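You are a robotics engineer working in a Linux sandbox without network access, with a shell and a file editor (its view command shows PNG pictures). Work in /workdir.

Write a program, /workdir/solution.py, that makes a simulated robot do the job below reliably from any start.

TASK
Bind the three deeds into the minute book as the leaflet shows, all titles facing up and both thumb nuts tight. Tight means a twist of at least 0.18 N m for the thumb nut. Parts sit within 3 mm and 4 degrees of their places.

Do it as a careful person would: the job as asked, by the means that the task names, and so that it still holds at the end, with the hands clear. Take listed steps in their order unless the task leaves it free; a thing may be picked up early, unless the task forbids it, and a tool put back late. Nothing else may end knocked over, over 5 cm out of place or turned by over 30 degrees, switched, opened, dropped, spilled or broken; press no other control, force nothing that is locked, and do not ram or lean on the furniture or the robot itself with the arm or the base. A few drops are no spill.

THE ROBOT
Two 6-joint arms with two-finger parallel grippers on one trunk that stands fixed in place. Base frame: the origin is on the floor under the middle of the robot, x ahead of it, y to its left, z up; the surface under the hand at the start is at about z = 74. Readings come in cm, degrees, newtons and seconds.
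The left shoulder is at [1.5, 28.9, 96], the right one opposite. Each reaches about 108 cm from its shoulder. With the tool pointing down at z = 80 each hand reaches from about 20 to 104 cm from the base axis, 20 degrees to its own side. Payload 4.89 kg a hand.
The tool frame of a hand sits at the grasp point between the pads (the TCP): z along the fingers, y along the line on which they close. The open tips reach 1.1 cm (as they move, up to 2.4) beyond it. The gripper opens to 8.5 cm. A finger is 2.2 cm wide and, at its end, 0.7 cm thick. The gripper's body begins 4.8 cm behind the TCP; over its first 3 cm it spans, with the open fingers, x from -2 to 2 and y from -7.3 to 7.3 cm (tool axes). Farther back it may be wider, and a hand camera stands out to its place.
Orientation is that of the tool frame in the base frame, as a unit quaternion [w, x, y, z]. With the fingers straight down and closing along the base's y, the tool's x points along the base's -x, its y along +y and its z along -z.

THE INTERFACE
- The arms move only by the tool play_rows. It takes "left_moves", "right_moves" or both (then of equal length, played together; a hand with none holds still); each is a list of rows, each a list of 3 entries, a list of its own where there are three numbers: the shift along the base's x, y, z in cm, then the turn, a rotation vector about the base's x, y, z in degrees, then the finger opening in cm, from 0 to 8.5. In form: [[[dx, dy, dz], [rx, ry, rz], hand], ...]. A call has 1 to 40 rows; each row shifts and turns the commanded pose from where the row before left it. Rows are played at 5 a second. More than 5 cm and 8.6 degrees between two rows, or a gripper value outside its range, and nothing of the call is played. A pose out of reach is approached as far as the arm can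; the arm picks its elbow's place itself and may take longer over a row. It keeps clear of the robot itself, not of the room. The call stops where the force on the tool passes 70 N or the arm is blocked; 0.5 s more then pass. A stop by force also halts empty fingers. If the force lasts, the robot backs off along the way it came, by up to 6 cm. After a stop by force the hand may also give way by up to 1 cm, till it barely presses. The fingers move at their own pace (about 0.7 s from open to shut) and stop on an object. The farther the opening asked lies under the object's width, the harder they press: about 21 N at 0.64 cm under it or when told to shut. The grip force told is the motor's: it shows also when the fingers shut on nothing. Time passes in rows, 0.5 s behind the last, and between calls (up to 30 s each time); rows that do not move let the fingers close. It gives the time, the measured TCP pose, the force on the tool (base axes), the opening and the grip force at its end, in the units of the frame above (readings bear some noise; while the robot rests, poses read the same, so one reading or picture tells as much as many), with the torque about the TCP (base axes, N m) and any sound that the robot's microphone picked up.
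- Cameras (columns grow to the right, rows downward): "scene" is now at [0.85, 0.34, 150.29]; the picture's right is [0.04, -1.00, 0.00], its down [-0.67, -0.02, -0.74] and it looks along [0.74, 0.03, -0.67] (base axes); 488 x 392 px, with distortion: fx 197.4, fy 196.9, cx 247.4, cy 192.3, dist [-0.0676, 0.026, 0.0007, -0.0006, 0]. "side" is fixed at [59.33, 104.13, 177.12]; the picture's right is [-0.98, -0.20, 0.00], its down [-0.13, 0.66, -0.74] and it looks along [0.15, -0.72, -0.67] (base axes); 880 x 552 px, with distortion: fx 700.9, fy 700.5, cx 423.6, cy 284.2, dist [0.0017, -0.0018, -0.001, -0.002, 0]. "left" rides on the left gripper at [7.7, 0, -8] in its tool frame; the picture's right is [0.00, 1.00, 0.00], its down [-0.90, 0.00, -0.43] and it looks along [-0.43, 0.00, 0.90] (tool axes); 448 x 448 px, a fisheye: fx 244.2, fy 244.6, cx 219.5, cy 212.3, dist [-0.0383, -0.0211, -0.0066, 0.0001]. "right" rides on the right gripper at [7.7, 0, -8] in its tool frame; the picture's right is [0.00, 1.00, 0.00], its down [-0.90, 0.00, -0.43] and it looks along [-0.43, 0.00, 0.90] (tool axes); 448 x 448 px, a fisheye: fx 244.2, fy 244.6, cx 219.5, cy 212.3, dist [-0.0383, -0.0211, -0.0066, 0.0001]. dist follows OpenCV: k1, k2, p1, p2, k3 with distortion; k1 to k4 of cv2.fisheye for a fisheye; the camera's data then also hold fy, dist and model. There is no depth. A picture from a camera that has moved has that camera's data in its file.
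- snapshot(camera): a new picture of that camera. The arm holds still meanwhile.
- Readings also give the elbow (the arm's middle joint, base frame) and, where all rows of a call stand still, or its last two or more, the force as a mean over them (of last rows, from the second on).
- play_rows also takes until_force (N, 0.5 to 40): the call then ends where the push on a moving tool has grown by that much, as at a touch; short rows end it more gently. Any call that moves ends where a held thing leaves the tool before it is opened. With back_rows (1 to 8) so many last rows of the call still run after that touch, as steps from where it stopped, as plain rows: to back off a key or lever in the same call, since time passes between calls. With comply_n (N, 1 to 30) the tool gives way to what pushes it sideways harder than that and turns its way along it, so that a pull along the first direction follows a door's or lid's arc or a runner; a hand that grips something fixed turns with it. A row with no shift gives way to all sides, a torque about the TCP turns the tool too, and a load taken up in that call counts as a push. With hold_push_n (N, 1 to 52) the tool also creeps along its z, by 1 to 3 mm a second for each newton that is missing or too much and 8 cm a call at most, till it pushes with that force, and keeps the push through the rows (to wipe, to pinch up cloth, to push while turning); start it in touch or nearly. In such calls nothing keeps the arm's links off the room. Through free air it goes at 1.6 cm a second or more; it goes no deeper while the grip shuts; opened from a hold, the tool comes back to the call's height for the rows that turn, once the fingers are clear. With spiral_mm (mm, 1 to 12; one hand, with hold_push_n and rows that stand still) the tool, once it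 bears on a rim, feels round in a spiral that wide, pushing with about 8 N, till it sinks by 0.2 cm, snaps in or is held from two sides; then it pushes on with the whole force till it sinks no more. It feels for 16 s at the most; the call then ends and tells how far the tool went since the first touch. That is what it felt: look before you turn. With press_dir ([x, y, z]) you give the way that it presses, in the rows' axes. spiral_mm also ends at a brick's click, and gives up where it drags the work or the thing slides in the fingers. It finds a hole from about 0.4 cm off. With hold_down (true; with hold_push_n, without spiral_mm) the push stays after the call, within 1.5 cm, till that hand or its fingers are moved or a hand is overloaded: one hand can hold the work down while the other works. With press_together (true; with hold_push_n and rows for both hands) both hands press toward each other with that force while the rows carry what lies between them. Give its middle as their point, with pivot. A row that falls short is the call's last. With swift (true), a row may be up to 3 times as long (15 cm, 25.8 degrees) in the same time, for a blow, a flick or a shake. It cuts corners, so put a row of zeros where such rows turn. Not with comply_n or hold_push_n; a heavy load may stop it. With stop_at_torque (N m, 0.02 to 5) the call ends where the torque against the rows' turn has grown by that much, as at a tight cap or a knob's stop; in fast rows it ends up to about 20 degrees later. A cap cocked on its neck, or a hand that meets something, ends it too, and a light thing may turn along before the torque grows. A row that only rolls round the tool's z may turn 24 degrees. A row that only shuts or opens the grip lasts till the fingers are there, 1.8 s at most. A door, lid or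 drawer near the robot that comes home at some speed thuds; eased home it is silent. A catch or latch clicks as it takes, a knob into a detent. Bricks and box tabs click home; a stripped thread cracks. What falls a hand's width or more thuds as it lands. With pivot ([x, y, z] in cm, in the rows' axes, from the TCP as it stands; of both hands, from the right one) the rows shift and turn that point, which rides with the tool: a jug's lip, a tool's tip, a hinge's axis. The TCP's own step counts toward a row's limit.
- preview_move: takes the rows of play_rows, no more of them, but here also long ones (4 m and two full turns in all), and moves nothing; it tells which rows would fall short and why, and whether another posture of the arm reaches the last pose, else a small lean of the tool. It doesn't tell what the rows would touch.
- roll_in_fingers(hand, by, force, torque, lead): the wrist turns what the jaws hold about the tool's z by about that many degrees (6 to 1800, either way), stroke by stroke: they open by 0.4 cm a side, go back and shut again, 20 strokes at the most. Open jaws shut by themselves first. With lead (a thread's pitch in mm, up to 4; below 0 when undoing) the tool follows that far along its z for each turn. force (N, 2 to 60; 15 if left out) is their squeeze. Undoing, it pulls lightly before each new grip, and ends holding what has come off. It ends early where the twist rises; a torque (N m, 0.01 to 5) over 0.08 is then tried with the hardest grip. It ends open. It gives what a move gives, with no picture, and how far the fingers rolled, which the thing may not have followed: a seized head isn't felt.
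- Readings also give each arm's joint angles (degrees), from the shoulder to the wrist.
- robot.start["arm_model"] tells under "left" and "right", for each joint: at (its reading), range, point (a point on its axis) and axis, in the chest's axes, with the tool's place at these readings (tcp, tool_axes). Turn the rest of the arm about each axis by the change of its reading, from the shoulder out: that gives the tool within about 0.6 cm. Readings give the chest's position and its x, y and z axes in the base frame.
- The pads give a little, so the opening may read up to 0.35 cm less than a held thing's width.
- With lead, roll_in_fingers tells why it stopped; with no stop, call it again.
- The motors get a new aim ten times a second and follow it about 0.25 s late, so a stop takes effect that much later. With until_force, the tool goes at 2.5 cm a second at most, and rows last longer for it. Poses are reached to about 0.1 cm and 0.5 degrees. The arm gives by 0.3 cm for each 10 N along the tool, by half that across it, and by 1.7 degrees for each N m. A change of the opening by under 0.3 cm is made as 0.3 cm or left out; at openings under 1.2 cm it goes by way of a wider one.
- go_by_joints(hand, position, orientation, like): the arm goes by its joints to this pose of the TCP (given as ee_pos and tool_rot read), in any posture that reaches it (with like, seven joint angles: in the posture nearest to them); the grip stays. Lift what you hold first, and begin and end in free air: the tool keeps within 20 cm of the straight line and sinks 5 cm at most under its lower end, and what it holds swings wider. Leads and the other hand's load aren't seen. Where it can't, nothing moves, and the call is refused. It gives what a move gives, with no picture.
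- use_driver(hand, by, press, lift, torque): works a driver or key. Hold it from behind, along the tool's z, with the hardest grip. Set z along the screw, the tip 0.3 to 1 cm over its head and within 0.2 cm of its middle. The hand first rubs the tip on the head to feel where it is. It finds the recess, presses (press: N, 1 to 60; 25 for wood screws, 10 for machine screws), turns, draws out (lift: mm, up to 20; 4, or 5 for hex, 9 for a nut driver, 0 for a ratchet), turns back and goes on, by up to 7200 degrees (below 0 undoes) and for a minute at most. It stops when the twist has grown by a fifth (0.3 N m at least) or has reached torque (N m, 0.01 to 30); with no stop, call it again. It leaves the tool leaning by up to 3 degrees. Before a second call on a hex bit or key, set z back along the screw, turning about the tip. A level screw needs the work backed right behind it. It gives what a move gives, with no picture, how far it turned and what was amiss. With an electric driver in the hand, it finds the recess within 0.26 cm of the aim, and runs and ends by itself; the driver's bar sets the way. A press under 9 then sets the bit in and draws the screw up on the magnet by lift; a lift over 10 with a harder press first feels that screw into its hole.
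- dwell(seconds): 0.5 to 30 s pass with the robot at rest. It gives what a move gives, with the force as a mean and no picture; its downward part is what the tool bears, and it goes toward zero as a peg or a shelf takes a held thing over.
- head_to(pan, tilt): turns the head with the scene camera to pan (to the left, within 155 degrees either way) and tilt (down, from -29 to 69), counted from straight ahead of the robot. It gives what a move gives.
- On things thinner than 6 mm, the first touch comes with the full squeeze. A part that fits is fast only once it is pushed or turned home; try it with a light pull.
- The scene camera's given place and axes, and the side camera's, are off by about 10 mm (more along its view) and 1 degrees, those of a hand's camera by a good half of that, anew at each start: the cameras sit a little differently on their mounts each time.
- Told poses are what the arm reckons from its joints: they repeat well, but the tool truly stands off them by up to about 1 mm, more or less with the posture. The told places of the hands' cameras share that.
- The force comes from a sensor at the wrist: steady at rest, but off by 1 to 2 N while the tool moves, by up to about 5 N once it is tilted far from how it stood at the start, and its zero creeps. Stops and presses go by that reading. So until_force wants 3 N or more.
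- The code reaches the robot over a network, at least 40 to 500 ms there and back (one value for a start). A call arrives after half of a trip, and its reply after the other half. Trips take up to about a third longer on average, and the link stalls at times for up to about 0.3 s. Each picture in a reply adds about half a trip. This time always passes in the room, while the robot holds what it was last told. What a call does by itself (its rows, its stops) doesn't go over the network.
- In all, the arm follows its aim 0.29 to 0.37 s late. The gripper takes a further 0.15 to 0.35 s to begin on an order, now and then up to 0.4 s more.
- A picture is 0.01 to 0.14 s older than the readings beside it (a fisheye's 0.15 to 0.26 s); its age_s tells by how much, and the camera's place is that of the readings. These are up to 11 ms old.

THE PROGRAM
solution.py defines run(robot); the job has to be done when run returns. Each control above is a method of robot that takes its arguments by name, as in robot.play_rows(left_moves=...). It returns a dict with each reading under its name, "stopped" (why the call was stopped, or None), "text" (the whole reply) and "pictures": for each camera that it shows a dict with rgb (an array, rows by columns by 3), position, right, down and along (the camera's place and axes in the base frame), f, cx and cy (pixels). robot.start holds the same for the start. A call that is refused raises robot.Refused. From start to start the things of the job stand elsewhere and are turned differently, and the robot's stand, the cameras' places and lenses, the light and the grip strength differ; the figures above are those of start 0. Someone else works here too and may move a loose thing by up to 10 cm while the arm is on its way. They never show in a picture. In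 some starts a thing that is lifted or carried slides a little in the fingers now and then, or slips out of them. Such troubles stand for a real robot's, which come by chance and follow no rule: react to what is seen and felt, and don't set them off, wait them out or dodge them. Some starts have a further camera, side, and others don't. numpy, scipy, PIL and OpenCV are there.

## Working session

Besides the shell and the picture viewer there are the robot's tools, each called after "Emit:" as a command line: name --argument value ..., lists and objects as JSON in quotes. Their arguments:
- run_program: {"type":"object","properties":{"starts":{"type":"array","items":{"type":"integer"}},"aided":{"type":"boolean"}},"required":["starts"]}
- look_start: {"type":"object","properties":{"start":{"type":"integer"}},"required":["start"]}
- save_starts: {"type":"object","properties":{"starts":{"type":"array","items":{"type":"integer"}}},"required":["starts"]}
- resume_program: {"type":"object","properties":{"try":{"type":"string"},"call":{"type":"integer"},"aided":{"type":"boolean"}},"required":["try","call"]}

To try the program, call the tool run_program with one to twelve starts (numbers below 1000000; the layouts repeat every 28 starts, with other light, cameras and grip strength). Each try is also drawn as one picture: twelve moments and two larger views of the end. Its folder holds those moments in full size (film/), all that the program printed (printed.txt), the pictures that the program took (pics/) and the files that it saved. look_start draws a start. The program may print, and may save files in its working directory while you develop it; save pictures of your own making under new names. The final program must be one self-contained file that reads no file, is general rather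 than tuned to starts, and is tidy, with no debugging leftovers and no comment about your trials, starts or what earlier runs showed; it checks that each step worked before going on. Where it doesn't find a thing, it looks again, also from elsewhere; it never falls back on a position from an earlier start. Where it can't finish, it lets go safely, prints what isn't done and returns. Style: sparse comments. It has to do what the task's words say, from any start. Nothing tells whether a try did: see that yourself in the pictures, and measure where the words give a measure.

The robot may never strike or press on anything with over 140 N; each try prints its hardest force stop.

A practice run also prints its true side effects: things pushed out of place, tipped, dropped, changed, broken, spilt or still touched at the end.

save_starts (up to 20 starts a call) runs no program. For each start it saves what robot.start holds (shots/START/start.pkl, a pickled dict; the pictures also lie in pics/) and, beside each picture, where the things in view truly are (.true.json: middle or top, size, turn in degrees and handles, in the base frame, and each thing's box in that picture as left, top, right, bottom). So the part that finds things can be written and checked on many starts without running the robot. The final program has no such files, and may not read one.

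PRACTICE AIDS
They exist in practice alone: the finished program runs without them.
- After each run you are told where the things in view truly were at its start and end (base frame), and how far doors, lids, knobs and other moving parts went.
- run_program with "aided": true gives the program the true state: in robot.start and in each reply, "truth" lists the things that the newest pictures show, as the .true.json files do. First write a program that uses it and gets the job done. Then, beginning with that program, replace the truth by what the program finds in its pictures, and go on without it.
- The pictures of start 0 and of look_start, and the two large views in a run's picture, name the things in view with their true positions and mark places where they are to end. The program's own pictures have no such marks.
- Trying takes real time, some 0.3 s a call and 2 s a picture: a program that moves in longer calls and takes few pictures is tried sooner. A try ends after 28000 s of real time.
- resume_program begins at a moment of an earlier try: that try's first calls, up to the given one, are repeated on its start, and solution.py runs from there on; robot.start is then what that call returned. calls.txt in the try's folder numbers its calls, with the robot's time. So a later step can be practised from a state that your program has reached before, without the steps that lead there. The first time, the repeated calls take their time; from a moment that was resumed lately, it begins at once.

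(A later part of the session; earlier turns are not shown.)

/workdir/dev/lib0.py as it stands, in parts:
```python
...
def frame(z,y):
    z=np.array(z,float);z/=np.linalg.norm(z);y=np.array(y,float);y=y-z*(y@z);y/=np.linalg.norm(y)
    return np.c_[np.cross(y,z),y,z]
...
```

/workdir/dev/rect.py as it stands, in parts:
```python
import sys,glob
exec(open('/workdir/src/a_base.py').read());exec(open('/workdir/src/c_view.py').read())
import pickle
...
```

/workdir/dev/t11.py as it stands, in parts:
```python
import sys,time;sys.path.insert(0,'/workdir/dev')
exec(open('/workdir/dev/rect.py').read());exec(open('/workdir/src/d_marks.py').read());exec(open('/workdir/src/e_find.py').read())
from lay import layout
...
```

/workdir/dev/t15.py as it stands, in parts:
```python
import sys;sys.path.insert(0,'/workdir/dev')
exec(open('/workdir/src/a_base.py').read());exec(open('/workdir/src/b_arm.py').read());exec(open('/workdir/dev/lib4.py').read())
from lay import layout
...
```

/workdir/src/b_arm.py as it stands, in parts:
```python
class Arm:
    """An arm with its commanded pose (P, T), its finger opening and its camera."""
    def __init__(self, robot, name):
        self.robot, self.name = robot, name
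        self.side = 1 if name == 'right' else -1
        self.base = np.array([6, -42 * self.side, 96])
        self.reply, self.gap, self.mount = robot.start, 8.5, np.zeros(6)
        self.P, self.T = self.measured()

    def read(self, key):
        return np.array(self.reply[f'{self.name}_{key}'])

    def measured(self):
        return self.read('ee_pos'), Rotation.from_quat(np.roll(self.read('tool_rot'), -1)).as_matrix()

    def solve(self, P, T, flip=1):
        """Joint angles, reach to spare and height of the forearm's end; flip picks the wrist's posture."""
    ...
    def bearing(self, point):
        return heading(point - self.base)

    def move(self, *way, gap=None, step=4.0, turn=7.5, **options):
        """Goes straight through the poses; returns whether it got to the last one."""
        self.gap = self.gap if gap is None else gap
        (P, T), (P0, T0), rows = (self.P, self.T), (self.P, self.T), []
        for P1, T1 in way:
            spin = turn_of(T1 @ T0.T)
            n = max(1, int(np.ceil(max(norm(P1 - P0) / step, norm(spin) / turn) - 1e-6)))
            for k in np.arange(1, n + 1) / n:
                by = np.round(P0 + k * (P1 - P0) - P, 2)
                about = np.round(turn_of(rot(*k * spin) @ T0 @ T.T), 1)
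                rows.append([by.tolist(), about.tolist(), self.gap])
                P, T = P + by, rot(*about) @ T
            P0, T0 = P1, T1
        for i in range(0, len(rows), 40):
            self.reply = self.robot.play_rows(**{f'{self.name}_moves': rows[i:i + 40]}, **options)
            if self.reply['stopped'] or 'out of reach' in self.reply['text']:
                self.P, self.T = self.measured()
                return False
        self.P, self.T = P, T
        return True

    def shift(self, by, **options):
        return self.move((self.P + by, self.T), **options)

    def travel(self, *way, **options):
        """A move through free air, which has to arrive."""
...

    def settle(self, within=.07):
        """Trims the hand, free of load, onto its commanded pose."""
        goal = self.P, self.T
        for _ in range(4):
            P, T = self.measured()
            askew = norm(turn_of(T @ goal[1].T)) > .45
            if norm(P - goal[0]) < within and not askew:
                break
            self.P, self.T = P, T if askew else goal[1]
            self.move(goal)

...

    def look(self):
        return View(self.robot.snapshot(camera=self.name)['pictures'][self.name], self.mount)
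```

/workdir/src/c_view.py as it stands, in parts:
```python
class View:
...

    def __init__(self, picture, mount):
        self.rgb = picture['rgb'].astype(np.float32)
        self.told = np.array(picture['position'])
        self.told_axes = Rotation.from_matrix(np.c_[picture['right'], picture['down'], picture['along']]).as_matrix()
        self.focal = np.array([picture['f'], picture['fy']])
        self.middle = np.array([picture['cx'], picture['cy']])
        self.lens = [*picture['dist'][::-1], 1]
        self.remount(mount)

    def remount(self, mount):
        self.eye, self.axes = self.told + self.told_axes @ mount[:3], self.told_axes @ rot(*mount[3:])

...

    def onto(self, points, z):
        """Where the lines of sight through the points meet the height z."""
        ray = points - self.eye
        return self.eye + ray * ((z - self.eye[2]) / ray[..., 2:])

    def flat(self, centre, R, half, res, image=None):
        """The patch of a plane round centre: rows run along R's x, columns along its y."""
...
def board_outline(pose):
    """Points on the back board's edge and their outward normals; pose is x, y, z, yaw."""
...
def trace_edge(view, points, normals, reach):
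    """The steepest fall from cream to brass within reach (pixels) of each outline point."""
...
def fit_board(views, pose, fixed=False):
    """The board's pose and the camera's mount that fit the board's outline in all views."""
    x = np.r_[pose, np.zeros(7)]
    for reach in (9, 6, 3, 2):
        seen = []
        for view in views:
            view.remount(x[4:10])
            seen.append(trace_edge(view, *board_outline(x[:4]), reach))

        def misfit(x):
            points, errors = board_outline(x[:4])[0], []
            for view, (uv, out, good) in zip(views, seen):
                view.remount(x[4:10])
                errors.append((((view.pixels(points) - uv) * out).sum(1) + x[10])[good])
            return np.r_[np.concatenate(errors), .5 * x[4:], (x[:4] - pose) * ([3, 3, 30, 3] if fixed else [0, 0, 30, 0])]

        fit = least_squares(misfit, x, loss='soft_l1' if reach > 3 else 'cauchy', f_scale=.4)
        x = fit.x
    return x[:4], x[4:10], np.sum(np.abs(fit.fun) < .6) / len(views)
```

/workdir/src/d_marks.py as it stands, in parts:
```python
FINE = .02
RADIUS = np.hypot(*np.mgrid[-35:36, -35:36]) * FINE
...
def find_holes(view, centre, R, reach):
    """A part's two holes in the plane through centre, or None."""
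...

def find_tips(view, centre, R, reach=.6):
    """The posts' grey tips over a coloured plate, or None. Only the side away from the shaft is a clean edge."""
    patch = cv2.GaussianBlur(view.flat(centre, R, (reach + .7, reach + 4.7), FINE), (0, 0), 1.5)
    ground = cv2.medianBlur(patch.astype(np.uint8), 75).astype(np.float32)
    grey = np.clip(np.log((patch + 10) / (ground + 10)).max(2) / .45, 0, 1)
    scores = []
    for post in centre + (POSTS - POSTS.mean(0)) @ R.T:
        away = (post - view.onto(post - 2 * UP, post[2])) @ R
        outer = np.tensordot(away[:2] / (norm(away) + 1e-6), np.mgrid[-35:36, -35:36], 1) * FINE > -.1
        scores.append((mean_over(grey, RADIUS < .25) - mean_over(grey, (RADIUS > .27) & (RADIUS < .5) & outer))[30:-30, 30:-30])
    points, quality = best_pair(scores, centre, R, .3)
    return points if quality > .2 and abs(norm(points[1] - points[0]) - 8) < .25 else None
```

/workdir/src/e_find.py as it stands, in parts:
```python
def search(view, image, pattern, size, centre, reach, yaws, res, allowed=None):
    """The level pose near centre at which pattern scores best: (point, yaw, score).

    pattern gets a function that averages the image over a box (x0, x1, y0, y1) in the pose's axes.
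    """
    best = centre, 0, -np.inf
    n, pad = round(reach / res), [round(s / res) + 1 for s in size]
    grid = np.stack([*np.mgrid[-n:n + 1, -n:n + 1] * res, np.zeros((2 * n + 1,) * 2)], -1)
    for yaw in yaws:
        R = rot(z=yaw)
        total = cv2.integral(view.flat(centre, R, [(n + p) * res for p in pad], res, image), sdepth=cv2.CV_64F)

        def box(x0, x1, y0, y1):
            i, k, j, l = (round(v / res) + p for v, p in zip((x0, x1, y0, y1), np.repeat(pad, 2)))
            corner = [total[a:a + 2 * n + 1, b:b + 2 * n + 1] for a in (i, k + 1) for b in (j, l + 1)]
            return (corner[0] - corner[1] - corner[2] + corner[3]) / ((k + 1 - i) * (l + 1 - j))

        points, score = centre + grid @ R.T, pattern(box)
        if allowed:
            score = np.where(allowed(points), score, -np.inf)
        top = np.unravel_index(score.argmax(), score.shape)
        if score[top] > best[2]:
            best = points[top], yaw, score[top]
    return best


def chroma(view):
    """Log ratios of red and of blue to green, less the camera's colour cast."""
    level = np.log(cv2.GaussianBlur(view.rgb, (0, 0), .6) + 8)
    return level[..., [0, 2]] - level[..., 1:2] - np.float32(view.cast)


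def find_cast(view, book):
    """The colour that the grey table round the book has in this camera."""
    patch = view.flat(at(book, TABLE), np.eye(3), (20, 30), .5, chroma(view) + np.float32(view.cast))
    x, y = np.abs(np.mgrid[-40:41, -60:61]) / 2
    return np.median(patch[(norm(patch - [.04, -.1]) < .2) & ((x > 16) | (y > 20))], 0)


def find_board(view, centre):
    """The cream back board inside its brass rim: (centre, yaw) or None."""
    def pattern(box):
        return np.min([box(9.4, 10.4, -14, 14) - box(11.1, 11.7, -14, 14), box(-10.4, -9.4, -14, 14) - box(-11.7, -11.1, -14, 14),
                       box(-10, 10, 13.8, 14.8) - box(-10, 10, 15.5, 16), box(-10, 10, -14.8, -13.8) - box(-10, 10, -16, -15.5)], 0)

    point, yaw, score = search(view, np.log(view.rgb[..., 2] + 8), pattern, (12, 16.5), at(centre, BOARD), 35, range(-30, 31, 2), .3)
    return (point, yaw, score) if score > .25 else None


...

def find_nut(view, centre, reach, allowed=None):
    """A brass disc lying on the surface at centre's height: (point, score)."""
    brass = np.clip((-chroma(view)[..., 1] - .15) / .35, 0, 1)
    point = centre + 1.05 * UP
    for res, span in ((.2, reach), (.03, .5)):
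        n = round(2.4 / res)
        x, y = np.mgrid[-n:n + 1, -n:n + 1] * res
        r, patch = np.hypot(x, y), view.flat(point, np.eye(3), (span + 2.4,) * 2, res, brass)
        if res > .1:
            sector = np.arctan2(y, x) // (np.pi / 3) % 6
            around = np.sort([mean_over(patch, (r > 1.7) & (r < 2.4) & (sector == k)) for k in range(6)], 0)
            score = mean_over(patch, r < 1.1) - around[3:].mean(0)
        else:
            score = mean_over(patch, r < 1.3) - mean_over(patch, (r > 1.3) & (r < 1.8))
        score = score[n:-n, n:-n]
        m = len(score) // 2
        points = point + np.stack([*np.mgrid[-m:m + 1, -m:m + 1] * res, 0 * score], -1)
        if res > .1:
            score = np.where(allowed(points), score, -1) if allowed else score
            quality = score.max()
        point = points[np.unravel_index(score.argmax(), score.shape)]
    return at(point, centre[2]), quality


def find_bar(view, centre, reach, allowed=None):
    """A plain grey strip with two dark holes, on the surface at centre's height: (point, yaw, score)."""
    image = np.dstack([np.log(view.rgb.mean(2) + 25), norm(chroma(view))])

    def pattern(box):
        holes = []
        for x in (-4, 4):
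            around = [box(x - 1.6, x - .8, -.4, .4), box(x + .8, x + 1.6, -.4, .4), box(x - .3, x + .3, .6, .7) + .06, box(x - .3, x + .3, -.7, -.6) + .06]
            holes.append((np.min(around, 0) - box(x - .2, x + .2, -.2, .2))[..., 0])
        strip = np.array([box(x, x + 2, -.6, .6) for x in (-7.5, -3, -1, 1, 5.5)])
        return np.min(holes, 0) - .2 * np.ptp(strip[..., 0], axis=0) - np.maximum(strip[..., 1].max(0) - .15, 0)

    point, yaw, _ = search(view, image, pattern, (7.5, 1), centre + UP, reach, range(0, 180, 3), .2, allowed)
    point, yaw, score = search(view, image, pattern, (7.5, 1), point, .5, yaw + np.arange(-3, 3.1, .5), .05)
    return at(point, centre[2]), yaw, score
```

View /workdir/w/m.png

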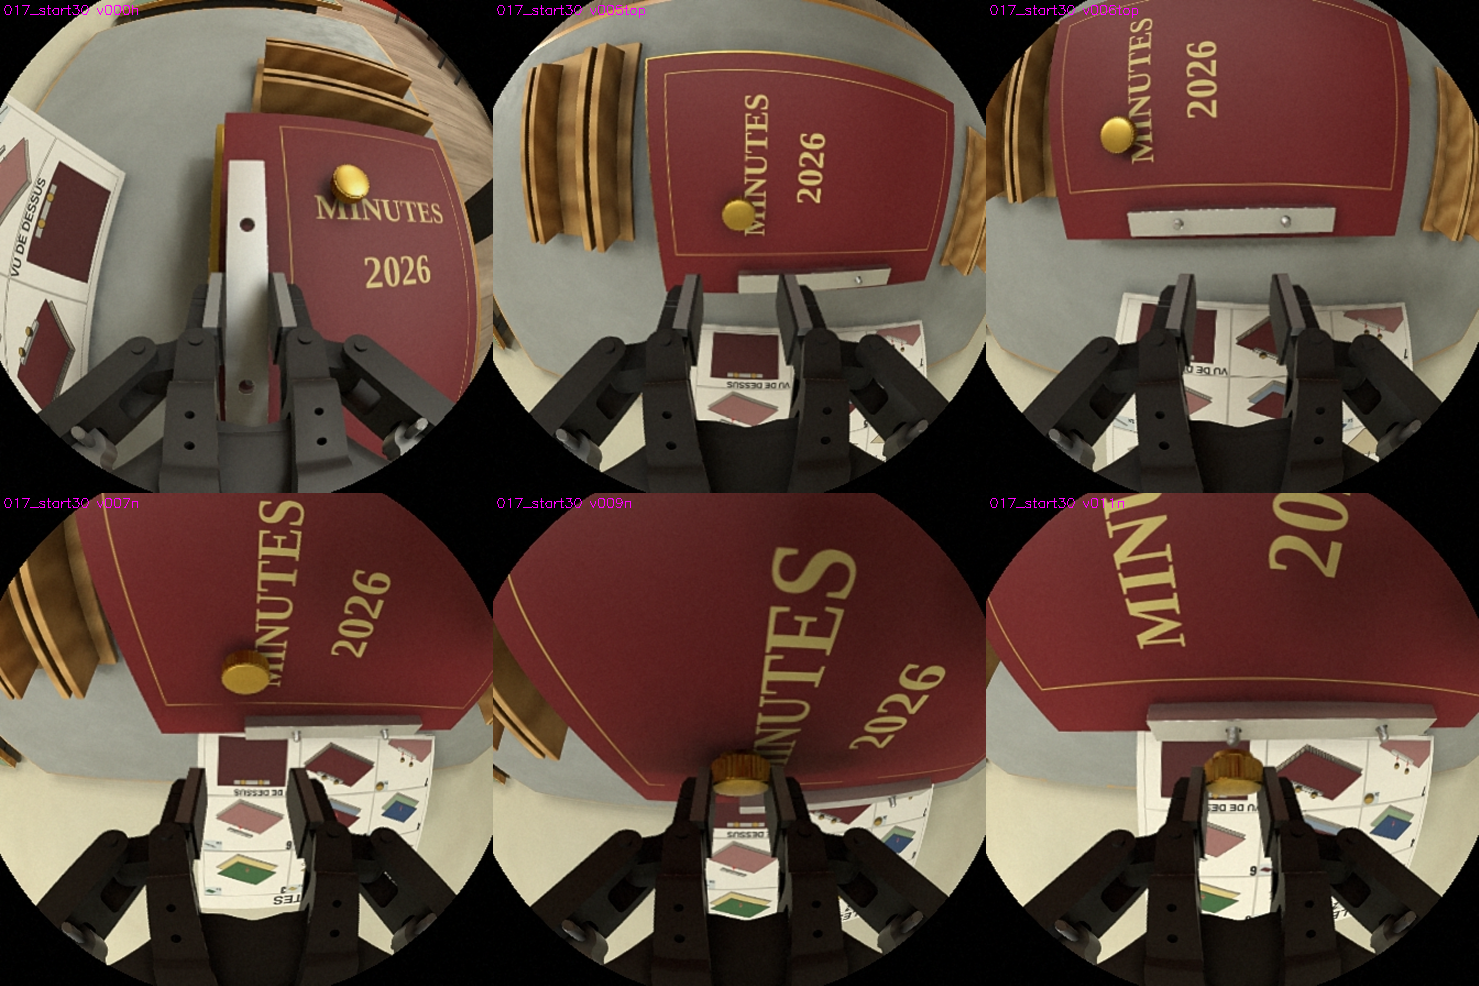

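```bash
cd /workdir && cat > src/a_base.py <<'E'
"""Binds the three deeds into the minute book. Lengths in cm, angles in degrees, base frame."""
from collections import namedtuple

import cv2
import numpy as np
from scipy.ndimage import gaussian_filter1d, map_coordinates
from scipy.optimize import least_squares
from scipy.spatial.transform import Rotation

TABLE, BOARD, COVER, BAR_TOP, POST_TOP, CARRY = 74.0, 79.4, 81.6, 82.6, 83.4, 87.0
UP = np.array([0, 0, 1.0])
DOWN = np.diag([-1.0, 1, -1])
EYE = np.array([7.7, 0, -8])
EYE_AXES = np.array([[0, -.9026, -.4305], [1, 0, 0], [0, -.4305, .9026]])

# top and holes are heights in the rack; rim leads from the colour's border to the middle of the top edge.
Plate = namedtuple('Plate', 'name length thick top holes rim hue spread depth')
PLATES = [Plate('yellow deed', 29.7, .6, 96, 76.2, .3, -80, 9, .25),
          Plate('green deed', 29.7, .6, 96, 76.2, .3, -134, 15, .14),
          Plate('blue deed', 29.7, .6, 96, 76.2, .3, 127, 25, .06),
          Plate('red cover', 30.7, .4, 97, 76.7, -.2, 0, 14, .22)]
Part = namedtuple('Part', 'name length width height low')
BAR, NUT = Part('clamp bar', 16, 2, 1, .2), Part('thumb nut', 2.5, 2.5, 1.6, .35)
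Found = namedtuple('Found', 'point yaw score')


class Trouble(Exception):
    pass


def rot(x=0, y=0, z=0):
    return Rotation.from_rotvec([x, y, z], degrees=True).as_matrix()


def turn_of(R):
    return Rotation.from_matrix(R).as_rotvec(degrees=True)


def heading(v):
    return np.degrees(np.arctan2(v[1], v[0]))


def toward(azimuth):
    return rot(z=azimuth)[:, 0]


def at(point, z):
    return np.array([point[0], point[1], z], float)


def leaning(azimuth, tilt, roll=0):
    """Tool axes with the fingers tilted from straight down toward the azimuth."""
    return rot(z=azimuth) @ rot(y=-tilt) @ rot(z=roll) @ DOWN


def norm(v):
    return np.linalg.norm(v, axis=-1)


def spiral(pitch, radius):
    """Level offsets, about a pitch apart, outward from zero."""
    radii = pitch * np.sqrt(np.arange(np.pi * (radius / pitch) ** 2) / np.pi)
    return [r * toward(360 * r / pitch) for r in radii]


E
python - <<'E'
s=open('/workdir/src/b_arm.py').read()
s=s.replace("self.reply, self.gap, self.mount = robot.start, 8.5, np.zeros(6)","self.reply, self.gap, self.crossed = robot.start, 8.5, False\n        self.mount, self.cast = np.zeros(6), np.zeros(2)")
s=s.replace('''    def move(self''','''    def within_reach(self, P, T, back=None, spare=1.5):
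        back = toward(self.bearing(P)) if back is None else back
        for k in np.arange(0, 50, .5):
            if self.spare(P - k * back, T) > spare:
                return P - k * back, T
        raise Trouble(f'a pose is out of the {self.name} arm\\'s reach')

    def vantage(self, target, eye, azimuth):
        """A pose with the camera at eye, or as near as reach allows, and the target clear of the fingers."""
        for k in range(50):
            place = eye - k * toward(self.bearing(eye))
            ray = target - place
            T = leaning(azimuth, np.clip(heading([-ray[2], ray @ toward(azimuth)]) - 8, 0, 45))
            if self.spare(place - T @ EYE, T) > 1.5:
                break
        return place - T @ EYE, T

    def move(self''')
s=s.replace('''    def settle(self''','''    def sweep(self, P, T, **options):
        """Travels between poses with the fingers downward, twisting the way that the wrist's range allows."""
        def numbers(P, T):
            axis = np.cross(T[:, 2], UP)
            lean = axis / (norm(axis) + 1e-9) * heading([-T[2, 2], norm(axis)])
            twist, joints = heading(rot(*-lean) @ T[:, 1]) - 90, self.solve(P, T)[0]
            return np.r_[P, lean, twist + 360 * round((self.side * (joints[0] - joints[6]) - twist) / 360)]

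        a, b = numbers(self.P, self.T), numbers(P, T)
        n = int(max(norm((b - a)[:3]) / 3.8, norm((b - a)[3:]) / 7.2)) + 1
        way = [self.within_reach(x[:3], rot(*x[3:6]) @ rot(z=x[6]) @ DOWN, spare=.5) for x in np.linspace(a, b, n + 1)[1:-1]]
        self.travel(*way, (P, T), **options)

    def crossing(self):
        """The way by which the wrist flips over, from fingers down to fingers level."""
        way = []
        for roll in range(0, 113, 7):
            T = rot(x=self.side * roll) @ DOWN
            way.append((np.array([50, -28.6 * self.side, 102 + 44 * max(toward(roll)[0], .25)]) + 24.2 * T[:, 2], T))
        return way

    def rise(self, z):
        if self.P[2] < z - .1:
            self.travel(*(self.within_reach(at(self.P, h), self.T, spare=min(.5, self.spare(self.P, self.T) - .2))
                          for h in np.linspace(self.P[2], z, int((z - self.P[2]) / 3.5) + 2)[1:]))

    def park(self):
        home = np.array([55, -50 * self.side, 112.])
        if norm(self.P - home) < 1:
            return
        self.rise(104)
        if self.crossed:
            self.travel(*self.crossing()[max(0, int((90 - self.read('joint angles')[5]) / 7))::-1])
            self.crossed = False
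        self.sweep(home, DOWN)

    def swivel(self, axis, angle, step=7, **options):
        """Turns the hand about the upright line through axis."""
        turns = [rot(z=a) for a in np.linspace(0, angle, int(abs(angle) / step) + 2)[1:]]
        return self.move(*((axis + R @ (self.P - axis), R @ self.T) for R in turns), **options)

    def touch(self, P, force=6, step=.5):
        """Moves gently to P; returns how far short of it something stopped the hand."""
        return 0 if self.move((P, self.T), step=step, until_force=force) else norm(self.P - P)

    def give(self):
        return self.measured()[0] - self.P

    def feel_down(self, drops, blocked):
        """Lowers a part over the posts, feeling round for them wherever it is blocked."""
        for drop in drops:
            centre = self.P - drop * UP
            for offset in spiral(.14, .5):
                if not self.move((centre + offset, self.T), step=.25):
                    return False
                if not blocked():
                    break
            else:
                return False
        return True

    def settle(self''')
s=s.replace("['pictures'][self.name], self.mount)","['pictures'][self.name], self.mount, self.cast)")
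open('/workdir/src/b_arm.py','w').write(s.rstrip('\n')+'\n\n\n')

s=open('/workdir/src/c_view.py').read()
s=s.replace("def __init__(self, picture, mount):\n        self.rgb = picture['rgb'].astype(np.float32)","def __init__(self, picture, mount, cast):\n        self.rgb = picture['rgb'].astype(np.float32)\n        level = np.log(cv2.GaussianBlur(self.rgb, (0, 0), .6) + 8)\n        self.chroma = level[..., [0, 2]] - level[..., 1:2] - np.float32(cast)")
s=s.replace('''    def onto(self, points, z):
        """Where the lines of sight through the points meet the height z."""
        ray = points - self.eye
        return self.eye + ray * ((z - self.eye[2]) / ray[..., 2:])

''','')
s=s.replace('''    for reach in (9, 6, 3, 2):
        seen = []
        for view in views:
            view.remount(x[4:10])
            seen.append(trace_edge(view, *board_outline(x[:4]), reach))
''','''    for reach in (6, 5, 3, 2):
        seen = []
        for view in views:
            view.remount(x[4:10])
            guess = x[:4]
            if reach == 6:
                guess = np.hstack(find_board(view, pose[:3], 5, pose[3] + np.arange(-5, 6))[:2])
            seen.append(trace_edge(view, *board_outline(guess), reach))
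''')
s=s[:s.index('FINE = .02')] if 'FINE = .02' in s else s
open('/workdir/src/c_view.py','w').write(s)
s=open('/workdir/src/d_marks.py').read()
s=s[:s.index('def find_tips')]
open('/workdir/src/d_marks.py','w').write(s)

s=open('/workdir/src/e_find.py').read()
a,b=s.index('def chroma'),s.index('def find_board')
s=s[:a]+'''def find_cast(view, book):
    """The colour that the grey table round the book has in this camera."""
    patch = view.flat(at(book, TABLE), np.eye(3), (20, 30), .5, view.chroma)
    x, y = np.abs(np.mgrid[-40:41, -60:61]) / 2
    patch = patch[(x > 16) | (y > 20)]
    return np.median(patch[np.argsort(norm(patch - [.04, -.1]))[:len(patch) // 3]], 0)


'''+s[b:]
a,b=s.index('def find_board'),s.index('def find_nut')
s=s[:a]+'''def find_board(view, centre, reach, yaws):
    """The cream back board inside its brass rim."""
    def pattern(box):
        steps = [box(9.4, 10.4, -14, 14) - box(11.1, 11.7, -14, 14), box(-10.4, -9.4, -14, 14) - box(-11.7, -11.1, -14, 14),
                 box(-10, 10, 13.8, 14.8) - box(-10, 10, 15.5, 16), box(-10, 10, -14.8, -13.8) - box(-10, 10, -16, -15.5)]
        return (np.min(steps, 0) + np.mean(steps, 0)) / 2

    return search(view, np.log(view.rgb[..., 2] + 8), pattern, (12, 16.5), at(centre, BOARD), reach, yaws, .25)


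def likeness(view, plate):
    off = (heading(view.chroma.T).T - plate.hue + 180) % 360 - 180
    return np.clip(2 - np.abs(off) / plate.spread, 0, 1) * np.clip(norm(view.chroma) / plate.depth - 1, 0, 1)


def find_plate(view, plate, centre, reach, side):
    """A plate standing near centre with its face to that side, by the near half of its top edge."""
    def pattern(box):
        def band(x0, x1, y0, y1):
            return box(x0, x1, *sorted((side * y0, side * y1)))

        face = np.minimum(band(1, 7, .1, 1.6), band(7, 14, .1, 1.6))
        beyond = np.maximum(band(0, 7, -.8, -.1), band(7, 14, -.8, -.1))
        return face - beyond + .4 * (band(.1, 2, .1, .6) - band(-2, -.1, .1, .6) - 1)

    like, end = likeness(view, plate), at(centre, plate.top) - [14, 0, 0]
    point, yaw, _ = search(view, like, pattern, (14, 1.6), end, reach, range(-36, 37, 3), .3)
    point, yaw, score = search(view, like, pattern, (14, 1.6), point, 1.5, yaw + np.arange(-3, 3.1, .5), .08)
    return Found(point + rot(z=yaw) @ [plate.length / 2, -side * plate.rim, 0], yaw, score)


'''+s[b:]
s=s.replace("chroma(view)","view.chroma").replace("best = centre, 0, -np.inf","best = Found(centre, 0, -np.inf)").replace("if score[top] > best[2]:\n            best = points[top], yaw, score[top]","if score[top] > best.score:\n            best = Found(points[top], yaw, score[top])")
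s=s.replace("scores best: (point, yaw, score).","scores best.").replace("centre's height: (point, score).","centre's height.").replace("centre's height: (point, yaw, score).","centre's height.")
s=s.replace("return at(point, centre[2]), quality","return Found(at(point, centre[2]), 0, quality) if quality > .45 else None").replace("return at(point, centre[2]), yaw, score","return Found(at(point, centre[2]), yaw, score) if score > .13 else None")
s=s.replace("point, yaw, _ = search(view, image, pattern, (7.5, 1), centre + UP, reach, range(0, 180, 3), .2, allowed)\n","point, yaw, score = search(view, image, pattern, (7.5, 1), centre + UP, reach, range(0, 180, 3), .2, allowed)\n    if score < 0:\n        return None\n")
open('/workdir/src/e_find.py','w').write(s+'\n\n')
E
cat > src/f_grasp.py <<'E'
def tip(gap):
    """How far the fingertips reach beyond the TCP."""
    return np.interp(gap, [0, 2, 3, 4, 6, 8.5], [2.4, 2.33, 2.27, 2.17, 1.85, 1.1])


def pinch(spot, T, gap):
    """The TCP's place when the pads' lowest edge or corner straddles spot."""
    corners = np.array([[x, y, tip(gap)] for x in (-1.1, 1.1) for y in (-gap / 2, gap / 2)]) @ T.T
    low = corners[:, 2].min()
    offset = np.average(corners, 0, np.exp((low - corners[:, 2]) / .35))
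    return spot - at(offset - T[:, 1] * (offset @ T[:, 1]), low)


def gripper_shape(gap):
    """Points on the outside of the gripper and its camera, in the tool frame."""
    behind = np.arange(-tip(gap), 14, .5)
    wide = np.interp(behind, [-2.3, -1, 1.7, 2.2, 7.5, 10], [*gap / 2 + np.array([.8, 1.3, 1.3, 3]), 6.8, 4.6])
    thick = np.interp(behind, [1.7, 2.2, 7, 8], [1.1, 1.9, 2.2, 5.4])
    body = [np.c_[x * thick, y * wide, -behind] for x in (-1, 0, 1) for y in (-1, 0, 1) if x or y]
    camera = [[x, y, z] for x in (6, 8, 10) for y in (-2, 0, 2) for z in (-7, -10.6)]
    return np.vstack([points[points[:, 2] < -2] if not points[0, 1] else points for points in body] + [camera])


class Block:
    """A box standing on the floor; top is the middle of its upper face."""

    def __init__(self, top, yaw, length, width):
        self.top, self.axes, self.half = top, rot(z=yaw), np.array([length, width]) / 2

    def beside(self, points):
        return (np.abs((points - self.top) @ self.axes[:, :2]) - self.half).max(-1)

    def clearance(self, points):
        return np.maximum(self.beside(points), points[:, 2] - self.top[2]).min()


def grasps(arm, part, point, twists, blocks, leans=(0, 15, -15, 30, -30, 42, -42), rolls=(0, 5, -5, 9, -9, 13, -13)):
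    """Ways to pinch a loose part as (cost, twist, lean, P, T), the best first."""
    gap, ways = part.width + 1, []
    shape = gripper_shape(gap)
    for twist in twists:
        for lean in leans:
            for roll in rolls:
                T = rot(z=twist) @ rot(y=-lean) @ rot(x=roll) @ DOWN
                P = pinch(point + part.low * UP, T, gap)
                joints, spare, _ = arm.solve(P, T)
                if min(spare, arm.spare(at(P, CARRY + 2.5), T)) < 1.2 or abs(joints[6]) > 150 or not 40 < joints[5] < 140:
                    break
                points = P + shape @ T.T
                room = min(block.clearance(points) for block in blocks)
                if room > .2 and points[:, 2].min() > point[2] + .1:
                    cost = 3 * max(0, 1.3 - room) + .01 * abs(lean) + .1 * abs(roll) + .003 * abs(joints[6]) + .1 * max(0, 5 - spare)
                    ways.append((cost, twist, lean, P, T))
                if room > 1.3:
                    break
    return sorted(ways, key=lambda way: way[0])


E
cat > src/g_job.py <<'E'
class Binder:
    def __init__(self, robot):
        self.arms = self.left, self.right = Arm(robot, 'left'), Arm(robot, 'right')
        self.book = self.yaw = self.B = self.overview = None
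        self.racks, self.misses, self.used = {}, [], []

    def place(self, x, y, z):
        """A point given in the book's axes: x toward the posts, y to the left."""
        return at(self.book + self.B @ [x, y, 0], z)

    def other(self, arm):
        return self.left if arm is self.right else self.right

    def look_over(self, y):
        self.right.park()
        self.left.rise(104)
        self.left.sweep(np.array([62, y, 124.]), leaning(0, 15), gap=8.5)
        return self.left.look()

    def survey(self):
        """Finds the book, and calibrates both hand cameras on its back board."""
        for y in (18, 0, 35, -15):
            view = self.look_over(y)
            board = find_board(view, [84, y], 30, range(-30, 31, 2))
            if board.score > .3:
                break
        else:
            raise Trouble('the book was not found')
        pose, cast = np.hstack(board[:2]), find_cast(view, board.point)
        for arm in self.arms:
            self.other(arm).park()
            views = []
            for tilt, roll, distance in ((10, 0, 36), (25, 80, 36), (25, -80, 36), (35, -150, 30)):
                T = leaning(arm.bearing(pose[:3]), tilt, roll * arm.side)
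                P = pose[:3] - T @ (distance * EYE_AXES @ [0, -.21, .98] + EYE)
                arm.sweep(*arm.within_reach(at(P, max(P[2], 103)), T, spare=2), gap=8.5)
                views.append(arm.look())
            fitted, mount, support = fit_board(views, pose, fixed=arm is self.right)
            if support < 60:
                raise Trouble('the back board was not seen well enough')
            pose = fitted if arm is self.left else (pose + fitted) / 2
            arm.calibrate(mount, cast if arm is self.left else find_cast(views[0], pose))
        self.right.park()
        self.book, self.yaw, self.B = at(pose, BOARD), pose[3], rot(z=pose[3])

    # The deeds and the cover

    def locate(self, plate):
        """The arm on the plate's side, and the plate as that hand's camera sees it from close by."""
        for y in (None, 0, 14, -14):
            if y is not None:
                self.overview = self.look_over(self.book[1] + y)
            if self.overview is None:
                continue
            found, arm = max(((find_plate(self.overview, plate, self.place(0, -36 * arm.side, 0), 22, arm.side), arm)
                              for arm in self.arms), key=lambda pair: pair[0].score)
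            for _ in range(3):
                if found.score < .45:
                    break
                self.other(arm).park()
                arm.rise(104)
                R, before = rot(z=found.yaw), found.point
                arm.sweep(*arm.vantage(before + R @ [-8, 0, 0], before + R @ [-12, 9 * arm.side, 21], found.yaw), gap=3)
                found = find_plate(arm.look(), plate, before, 14, arm.side)
                if found.score > .55 and norm(found.point - before) < 4:
                    return arm, found
        raise Trouble(f'the {plate.name} was not found')

    def plan_plate(self, arm, plate, centre, yaw):
        """The grip on the top edge that best suits both the rack and the book.

        Gives the reach to spare, the grip's pose, the tool's axes over the book and the holes in the tool frame.
        """
        plans = []
        for lean in sorted(range(-20, 31), key=abs):
            T = leaning(yaw, lean)
            P = centre + T[:, 2]
            level = self.B @ rot(y=4) @ rot(z=-arm.side * lean) @ rot(y=-90) @ rot(z=-90 * arm.side) @ DOWN
            holes = (at(centre, plate.holes) - P) @ T
            spare = min(arm.spare(self.place(9.3, 0, z) - level @ holes, level, -1) for z in (82.5, 84.5))
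            plans.append((min(spare, arm.spare(P, T) + .3, 3), P, T, level, holes))
        return max(plans, key=lambda plan: plan[0])

    def grip_plate(self, arm, plate, P, T, yaw):
        back = toward(yaw)
        arm.sweep(*arm.within_reach(P + 9 * UP, T, back, .3), gap=3)
        arm.travel(arm.within_reach(P + 4.5 * UP, T, back, .3))
        if arm.touch(P) > .3 or abs(arm.grip(0) - plate.thick + .1) > .35:
            arm.grip(3)
            raise Trouble(f'the {plate.name} was missed')

    def draw_nearer(self, arm, plate, found):
        """Slides a plate along its slot where no one grip reaches both the rack and the book."""
        back = toward(found.yaw)
        for by in np.arange(0, 6, .5):
            if self.plan_plate(arm, plate, found.point - by * back, found.yaw)[0] > 1:
                break
        if by:
            T = max((leaning(found.yaw, lean) for lean in range(0, 31, 3)), key=lambda T: min(2, arm.spare(found.point + T[:, 2], T)))
            P = found.point + T[:, 2]
            self.grip_plate(arm, plate, P, T, found.yaw)
            arm.move((P + .3 * UP, T), (P + .3 * UP - by * back, T), (P - by * back, T), step=.3)
            arm.grip(3)
            arm.rise(104)
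        return found._replace(point=found.point - by * back)

    def watching(self, eye):
        """A pose for the free hand that looks down on the posts from behind the held plate."""
        poses = []
        for azimuth in range(-45, 46, 5):
            for tilt in range(25, 46, 5):
                for roll in (155, 165, 175, -175, -165):
                    T = leaning(azimuth, tilt, roll)
                    for back in range(14):
                        P = self.place(9.3, 0, POST_TOP + 20) - back * toward(azimuth) - T @ EYE
                        joints, spare, height = eye.solve(P, T)
                        if spare > 1.5:
                            if height > 105 and 0 < joints[6] < 170:
                                poses.append((back + .02 * (abs(azimuth) + tilt - abs(roll)), P, T, azimuth))
                            break
        if not poses:
            raise Trouble('the posts cannot be watched')
        _, P, T, azimuth = min(poses, key=lambda pose: pose[0])
        return (at(P - 8 * toward(azimuth), 108), T), (P, T)

    def align(self, arm, eye, holes, thick, hover):
        """Brings the held part's holes over the posts, as the eye's camera sees them."""
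        posts = self.place(9.3, 0, POST_TOP + hover + thick)
        for attempt in range(6):
            view, (P, T) = eye.look(), arm.measured()
            centre = at(posts, (P + T @ holes)[2] + thick / 2)
            seen = find_holes(view, centre, self.B, 2.2)
            seen = find_holes(view, centre, self.B, 4.5) if seen is None else seen
            if seen is None:
                raise Trouble('the holes were not seen')
            middle, askew = seen.mean(0), heading((seen[1] - seen[0]) @ self.B) - 90
            if attempt and abs(askew) < .4 and norm((middle - posts)[:2]) < .08:
                return
            R = rot(z=-askew if abs(askew) > .4 else 0)
            if not arm.move((posts + R @ (arm.P - middle), R @ arm.T), step=1):
                raise Trouble('the holes could not be brought over the posts')

    def thread_plate(self, arm, eye, plate, holes):
        def bending():
            return arm.read('torque') @ self.B[:, 1]

        for _ in range(2):
            self.align(arm, eye, holes, plate.thick, .3)
            above, free = (arm.P, arm.T), bending()
            if arm.feel_down((.75, .4, .35, .35), lambda: free - bending() > .25):
                return
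            arm.move((at(arm.P, above[0][2] + .3), arm.T), step=.5)
        raise Trouble(f'the {plate.name} did not go onto the posts')

    def lay(self, plate):
        arm, found = self.locate(plate)
        self.racks.setdefault(arm.name, {}).setdefault(plate.name, found)
        found, eye = self.draw_nearer(arm, plate, found), self.other(arm)
        _, P, T, level, holes = self.plan_plate(arm, plate, found.point, found.yaw)
        approach, watch = self.watching(eye)
        self.grip_plate(arm, plate, P, T, found.yaw)
        arm.travel(*(arm.within_reach(P + z * UP, T, toward(found.yaw), .3) for z in (1.5, 4, 7, 12, 17, 22, 26)))
        arm.crossed = True
        P = self.place(9.3, 0, POST_TOP + 1.2) - level @ holes
        behind = P + self.B @ [-6, 0, 1]
        try:
            arm.travel(*arm.crossing())
            arm.travel((behind + 19 * UP, level), (behind, level), step=3, turn=6)
            eye.sweep(*approach)
            eye.travel(watch)
            arm.travel((P, level), step=2)
            self.thread_plate(arm, eye, plate, holes)
            arm.grip(plate.thick + .6)
            arm.shift(self.B @ [-4.5, 0, 0], step=.5)
            laid = self.shows(eye.look(), plate)
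        finally:
            self.let_go(arm)
            if norm(eye.P - watch[0]) < 1:
                eye.travel(approach)
            eye.park()
            arm.park()
        if not laid:
            raise Trouble(f'the {plate.name} does not lie on the book')

    def shows(self, view, plate):
        return view.flat(self.place(6, 0, COVER), self.B, (2, 12), .2, likeness(view, plate)).mean() > .5

    def let_go(self, arm):
        """Sets down whatever the hand still holds, and opens it."""
        if arm.gap == 0:
            if arm.grip(0) > .2:
                arm.touch(arm.within_reach(at(arm.P, TABLE + 2), arm.T, spare=0)[0], force=4)
            arm.grip(float(arm.read('finger_gap')) + 1.2)
            if arm.crossed:
                arm.shift(-5 * arm.T[:, 2], step=.5)

    # The clamp bar and the nuts

    def furniture(self):
        """The plinth, the stack, the posts, the leaflet's ground and the racks."""
        blocks = [Block(self.book, self.yaw, 23.9, 32.6), Block(at(self.book, COVER), self.yaw, 22.2, 30.9),
                  Block(self.place(9.3, 0, POST_TOP + 1), self.yaw, 2.5, 10.5), Block(self.place(38, 0, 101), self.yaw, 40, 70)]
        for plates in self.racks.values():
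            centre, yaw = np.mean([p.point for p in plates.values()], 0), np.mean([p.yaw for p in plates.values()])
            blocks.append(Block(at(centre, 80), yaw, 24.5, 15.4))
        return blocks

    def spot(self, view, part, centre, reach, avoid=()):
        """A loose part on the surface at centre's height, the table or the cover."""
        def allowed(points):
            x, y = np.moveaxis((points - self.book) @ self.B[:, :2], -1, 0)
            if centre[2] == COVER:
                free = (x > -11) & (np.abs(y) < 15.3) & ((x < 7) | (part is BAR) & (x < 11))
            else:
                free = (x > -30) & (x < 17) & np.all([block.beside(points) > .5 for block in self.furniture()], 0)
            return free & np.all([norm((points - point)[..., :2]) > 2 for point in avoid], 0)

        return (find_nut if part is NUT else find_bar)(view, centre, reach, allowed)

    def scan(self, part, surface):
        """Looks for a part from one place after another; gives it and the other parts round it, as blocks."""
        if surface == COVER:
            places, reach = [(self.left, -9, 0, 112)], 16
        else:
            places, reach = [(self.left, -17, 20, 122), (self.right, -17, -20, 122), (self.left, -8, 40, 118),
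                             (self.right, -8, -40, 118), (self.left, -24, 0, 110)], 32
        for arm, x, y, z in places:
            self.other(arm).park()
            arm.rise(CARRY + 2.5)
            centre = self.place(0 if surface == COVER else -8, y, surface)
            arm.sweep(*arm.vantage(centre, self.place(x, y, z), self.yaw), gap=8.5)
            view = arm.look()
            found = self.spot(view, part, centre, reach, self.misses)
            if found:
                near = [(kind, self.spot(view, kind, found.point, 12, [found.point])) for kind in {NUT, BAR} - {part} | {NUT}]
                return found, [Block(seen.point + kind.height * UP, seen.yaw, kind.length, kind.width) for kind, seen in near if seen]
        self.misses = []
        return None, []

    def look_closer(self, arm, part, found, twist):
        self.other(arm).park()
        arm.rise(CARRY + 2.5)
        arm.sweep(*arm.vantage(found.point, at(found.point, 98), twist), gap=part.width + 1)
        seen = self.spot(arm.look(), part, found.point, 2)
        if not seen:
            self.misses.append(found.point)
            raise Trouble(f'the {part.name} is not where it was seen')
        return seen._replace(yaw=found.yaw + (seen.yaw - found.yaw + 90) % 180 - 90)

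    def take(self, arm, part, P, T):
        arm.sweep(*arm.within_reach(at(P, CARRY + 2.5), T, spare=.3), gap=part.width + 1)
        arm.travel((at(P, max(P[2] + 1.5, CARRY)), T))
        arm.settle(.1)
        short = arm.touch(P)
        if 0 < short < .4:
            arm.shift(.15 * UP)
        if short >= .4 or abs(arm.grip(0) - part.width + .05) > .3:
            arm.grip(part.width + 1)
            raise Trouble(f'the {part.name} was missed')
        grip = arm.measured()[0]
        arm.rise(CARRY + 2.5)
        return grip

    def plan_fetch(self, arms, part, found, blocks):
        """The best arm, grip and set-down pose to bring a part onto the cover."""
        if part is BAR:
            twists, ends, spots = (found.yaw, found.yaw + 180), (self.yaw + 90, self.yaw - 90), [(-4, 0)]
        else:
            twists = ends = range(0, 360, 15)
            spots = [spot for spot in ((-1.5, -11), (-7, -11), (-1.5, 11), (-7, 11)) if spot not in self.used]
        furniture, plans = self.furniture(), []
        for arm in arms:
            tried = set()
            for cost, twist, lean, P, T in grasps(arm, part, found.point, twists, furniture + blocks):
                if lean not in tried:
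                    tried.add(lean)
                    for spot in spots:
                        for more, _, _, Q, U in grasps(arm, part, self.place(*spot, COVER), ends, furniture[2:], [lean], [0])[:1]:
                            plans.append((cost + more / 2, arm, twist, (P, T), (Q, U), spot))
        if not plans:
            raise Trouble(f'the {part.name} cannot be reached')
        return min(plans, key=lambda plan: plan[0])[1:]

    def fetch(self, part, found=None, blocks=()):
        """Brings a part onto the cover, where the left hand can grip it at the slant that the posts need."""
        if not found:
            found, blocks = self.scan(part, TABLE)
        if not found:
            raise Trouble(f'no {part.name} was found')
        arm, twist, *_ = self.plan_fetch(self.arms, part, found, list(blocks))
        found = self.look_closer(arm, part, found, twist)
        _, _, grip, (P, T), spot = self.plan_fetch([arm], part, found, list(blocks))
        self.take(arm, part, *grip)
        arm.sweep(at(P, CARRY + 2.5), T)
        arm.travel((P + UP, T))
        arm.touch(P - .3 * UP, force=4, step=.25)
        arm.grip(part.width + 1.2)
        arm.rise(CARRY + 2.5)
        self.used.append(spot)

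    def staged(self, part):
        """A part lying on the cover; one is fetched if there is none."""
        for _ in range(2):
            found, blocks = self.scan(part, COVER)
            if not found:
                self.used = []
                self.fetch(part)
            elif part is BAR and abs((found.yaw - self.yaw) % 180 - 90) > 20:
                self.fetch(part, found, blocks)
            else:
                return found
        raise Trouble(f'the {part.name} did not stay on the cover')

    def fit_bar(self):
        arm, posts = self.left, self.place(9.3, 0, POST_TOP + .4 + BAR.low)
        slants = [(self.B @ rot(y=-roll) @ leaning(-90, lean, 180), lean) for roll in range(15) for lean in (45, 40, 50, 55)]
        T, lean = max(slants, key=lambda slant: min(.7, arm.spare(pinch(posts, slant[0], 2), slant[0])))
        found = self.look_closer(arm, BAR, self.staged(BAR), self.yaw + 90)
        U = leaning((found.yaw - self.yaw) % 180 + self.yaw - 180, lean, 180)
        holes = (found.point + .5 * UP - self.take(arm, BAR, pinch(found.point + BAR.low * UP, U, 2), U)) @ U
        P = self.place(9.3, 0, POST_TOP + 1.2) - T @ holes
        arm.sweep(at(P - 4 * toward(self.yaw), CARRY + 2.5), T)
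        arm.travel((P - 2 * toward(self.yaw), T), (P, T), step=2)
        for _ in range(2):
            self.align(arm, arm, holes, BAR.height, .4)
            above, free = arm.P, arm.give()[2]
            if arm.feel_down((.75, .35, .35, .35), lambda: arm.give()[2] - free > .14):
                break
            arm.move((at(arm.P, above[2] + .3), arm.T), step=.5)
        else:
            arm.travel((P - 13 * toward(self.yaw), T))
            raise Trouble('the clamp bar did not go onto the posts')
        arm.grip(3.2)
        arm.rise(CARRY)

    def start_nut(self, post, azimuth):
        """Takes a nut from the cover and starts it on the post's thread; gives the post's place as felt."""
        arm, T = self.left, leaning(azimuth + 20, 35)
        found = self.look_closer(arm, NUT, self.staged(NUT), azimuth + 20)
        held = self.take(arm, NUT, pinch(found.point + NUT.low * UP, T, 2.5), T) - found.point
        arm.sweep(at(post + held, CARRY + 2), T)
        for offset in spiral(.2, .55):
            axis = at(post + offset, POST_TOP)
            arm.travel((axis + held + .4 * UP, T))
            arm.settle()
            free = arm.give()[2]
            if not (arm.shift(-(.8 + free) * UP, step=.3) and arm.swivel(axis, -40) and arm.shift(.55 * UP, step=.3)):
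                break
            if arm.give()[2] < free - .17:
                axis = axis + at(arm.give(), 0)
                arm.shift(-.35 * UP)
                arm.grip(3.3)
                return axis
            arm.shift(.3 * UP)
        else:
            arm.travel((self.place(2, 0, CARRY), T))
        raise Trouble('the thumb nut did not catch the thread')

    def spin(self, axis, azimuth, cycles):
        """Runs the nut down by rubbing the open pads along it, each in turn."""
        T, R = leaning(azimuth, 35), rot(z=azimuth)
        centre = pinch(at(axis, BAR_TOP + .25), T, 2.5) - .1 * R[:, 0]
        self.left.swivel(axis, azimuth - heading(self.left.T[:, 1]) + 90, gap=3.3)
        orbit = [(centre + R @ [1.15 * np.cos(t), .7 * np.clip(1.6 * np.sin(t), -1, 1), 0], T) for t in np.arange(8) * np.pi / 4]
        if not self.left.move((centre, T), *orbit * cycles, orbit[0], (centre, T)):
            raise Trouble('the thumb nut could not be run down')

    def clasp(self, axis, azimuth):
        """Shuts the fingers on the nut; gives the post's place, bettered by how the hand gives way."""
        arm, T = self.left, leaning(azimuth, 35)
        arm.swivel(axis, azimuth - heading(arm.T[:, 1]) + 90, gap=3.3)
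        arm.move((pinch(at(axis, BAR_TOP + .25), T, 2.5), T))
        if abs(arm.grip(0) - NUT.width) > .3:
            raise Trouble('the thumb nut is not on its post')
        offset = T[:, 1] * (arm.give() @ T[:, 1])
        arm.shift(offset)
        return axis + offset

    def screw(self, y):
        arm, post = self.left, self.place(9.3, y, POST_TOP)
        azimuth = arm.bearing(post)
        axis, cycles, firm = self.start_nut(post, azimuth), 24, 0
        for _ in range(20):
            if cycles:
                axis = self.clasp(axis, azimuth)
                arm.grip(3.3)
                self.spin(axis, azimuth, cycles)
            axis = self.clasp(axis, azimuth + 40)
            stopped = not arm.swivel(axis, -80, step=4, stop_at_torque=.3)
            twist = arm.read('torque')[2]
            arm.grip(3.3)
            twist -= arm.read('torque')[2]
            print('stroke', stopped, round(twist, 2))
            firm = firm + 1 if stopped or twist > .1 else 0
            cycles = 0 if firm else 4
            if firm == 3:
                arm.rise(CARRY + 2.5)
                return
        raise Trouble('the thumb nut did not come tight')

    def attempt(self, step, *arguments, tries=4):
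        """Does a step, and starts it anew after a mishap."""
        for left in range(tries)[::-1]:
            try:
                return step(*arguments)
            except Trouble as trouble:
                print(f'{trouble}; ' + ('trying again' if left else 'giving up'))
                for arm in self.arms:
                    self.let_go(arm)
                    arm.park()
                if not left:
                    raise


def run(robot):
    job = Binder(robot)
    steps = [('find the book', job.survey), *((f'lay the {plate.name}', job.lay, plate) for plate in PLATES),
             ('bring the first nut', job.fetch, NUT), ('bring the second nut', job.fetch, NUT), ('bring the clamp bar', job.fetch, BAR),
             ('fit the clamp bar', job.fit_bar), ('tighten the right nut', job.screw, -4), ('tighten the left nut', job.screw, 4)]
    try:
        while steps:
            job.attempt(*steps[0][1:])
            steps.pop(0)
        for arm in job.arms:
            arm.park()
    except (Trouble, robot.Refused) as trouble:
        print(f'Stopped: {trouble}. Not done:', ', '.join(step[0] for step in steps) or 'parking the hands')
    else:
        print('The deeds are bound and both nuts are tight.')
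E
python - <<'E'
s=open('/workdir/src/b_arm.py').read()
s=s.replace('''    def look(self):''','''    def calibrate(self, mount, cast):
        self.mount, self.cast = mount, self.cast + cast

    def look(self):''')
open('/workdir/src/b_arm.py','w').write(s)
E
cat src/d_marks.py | head -5; tail -5 src/c_view.py
```

```text
FINE = .02
RADIUS = np.hypot(*np.mgrid[-35:36, -35:36]) * FINE


def mean_over(image, mask):
        fit = least_squares(misfit, x, loss='soft_l1' if reach > 3 else 'cauchy', f_scale=.4)
        x = fit.x
    return x[:4], x[4:10], np.sum(np.abs(fit.fun) < .6) / len(views)
```

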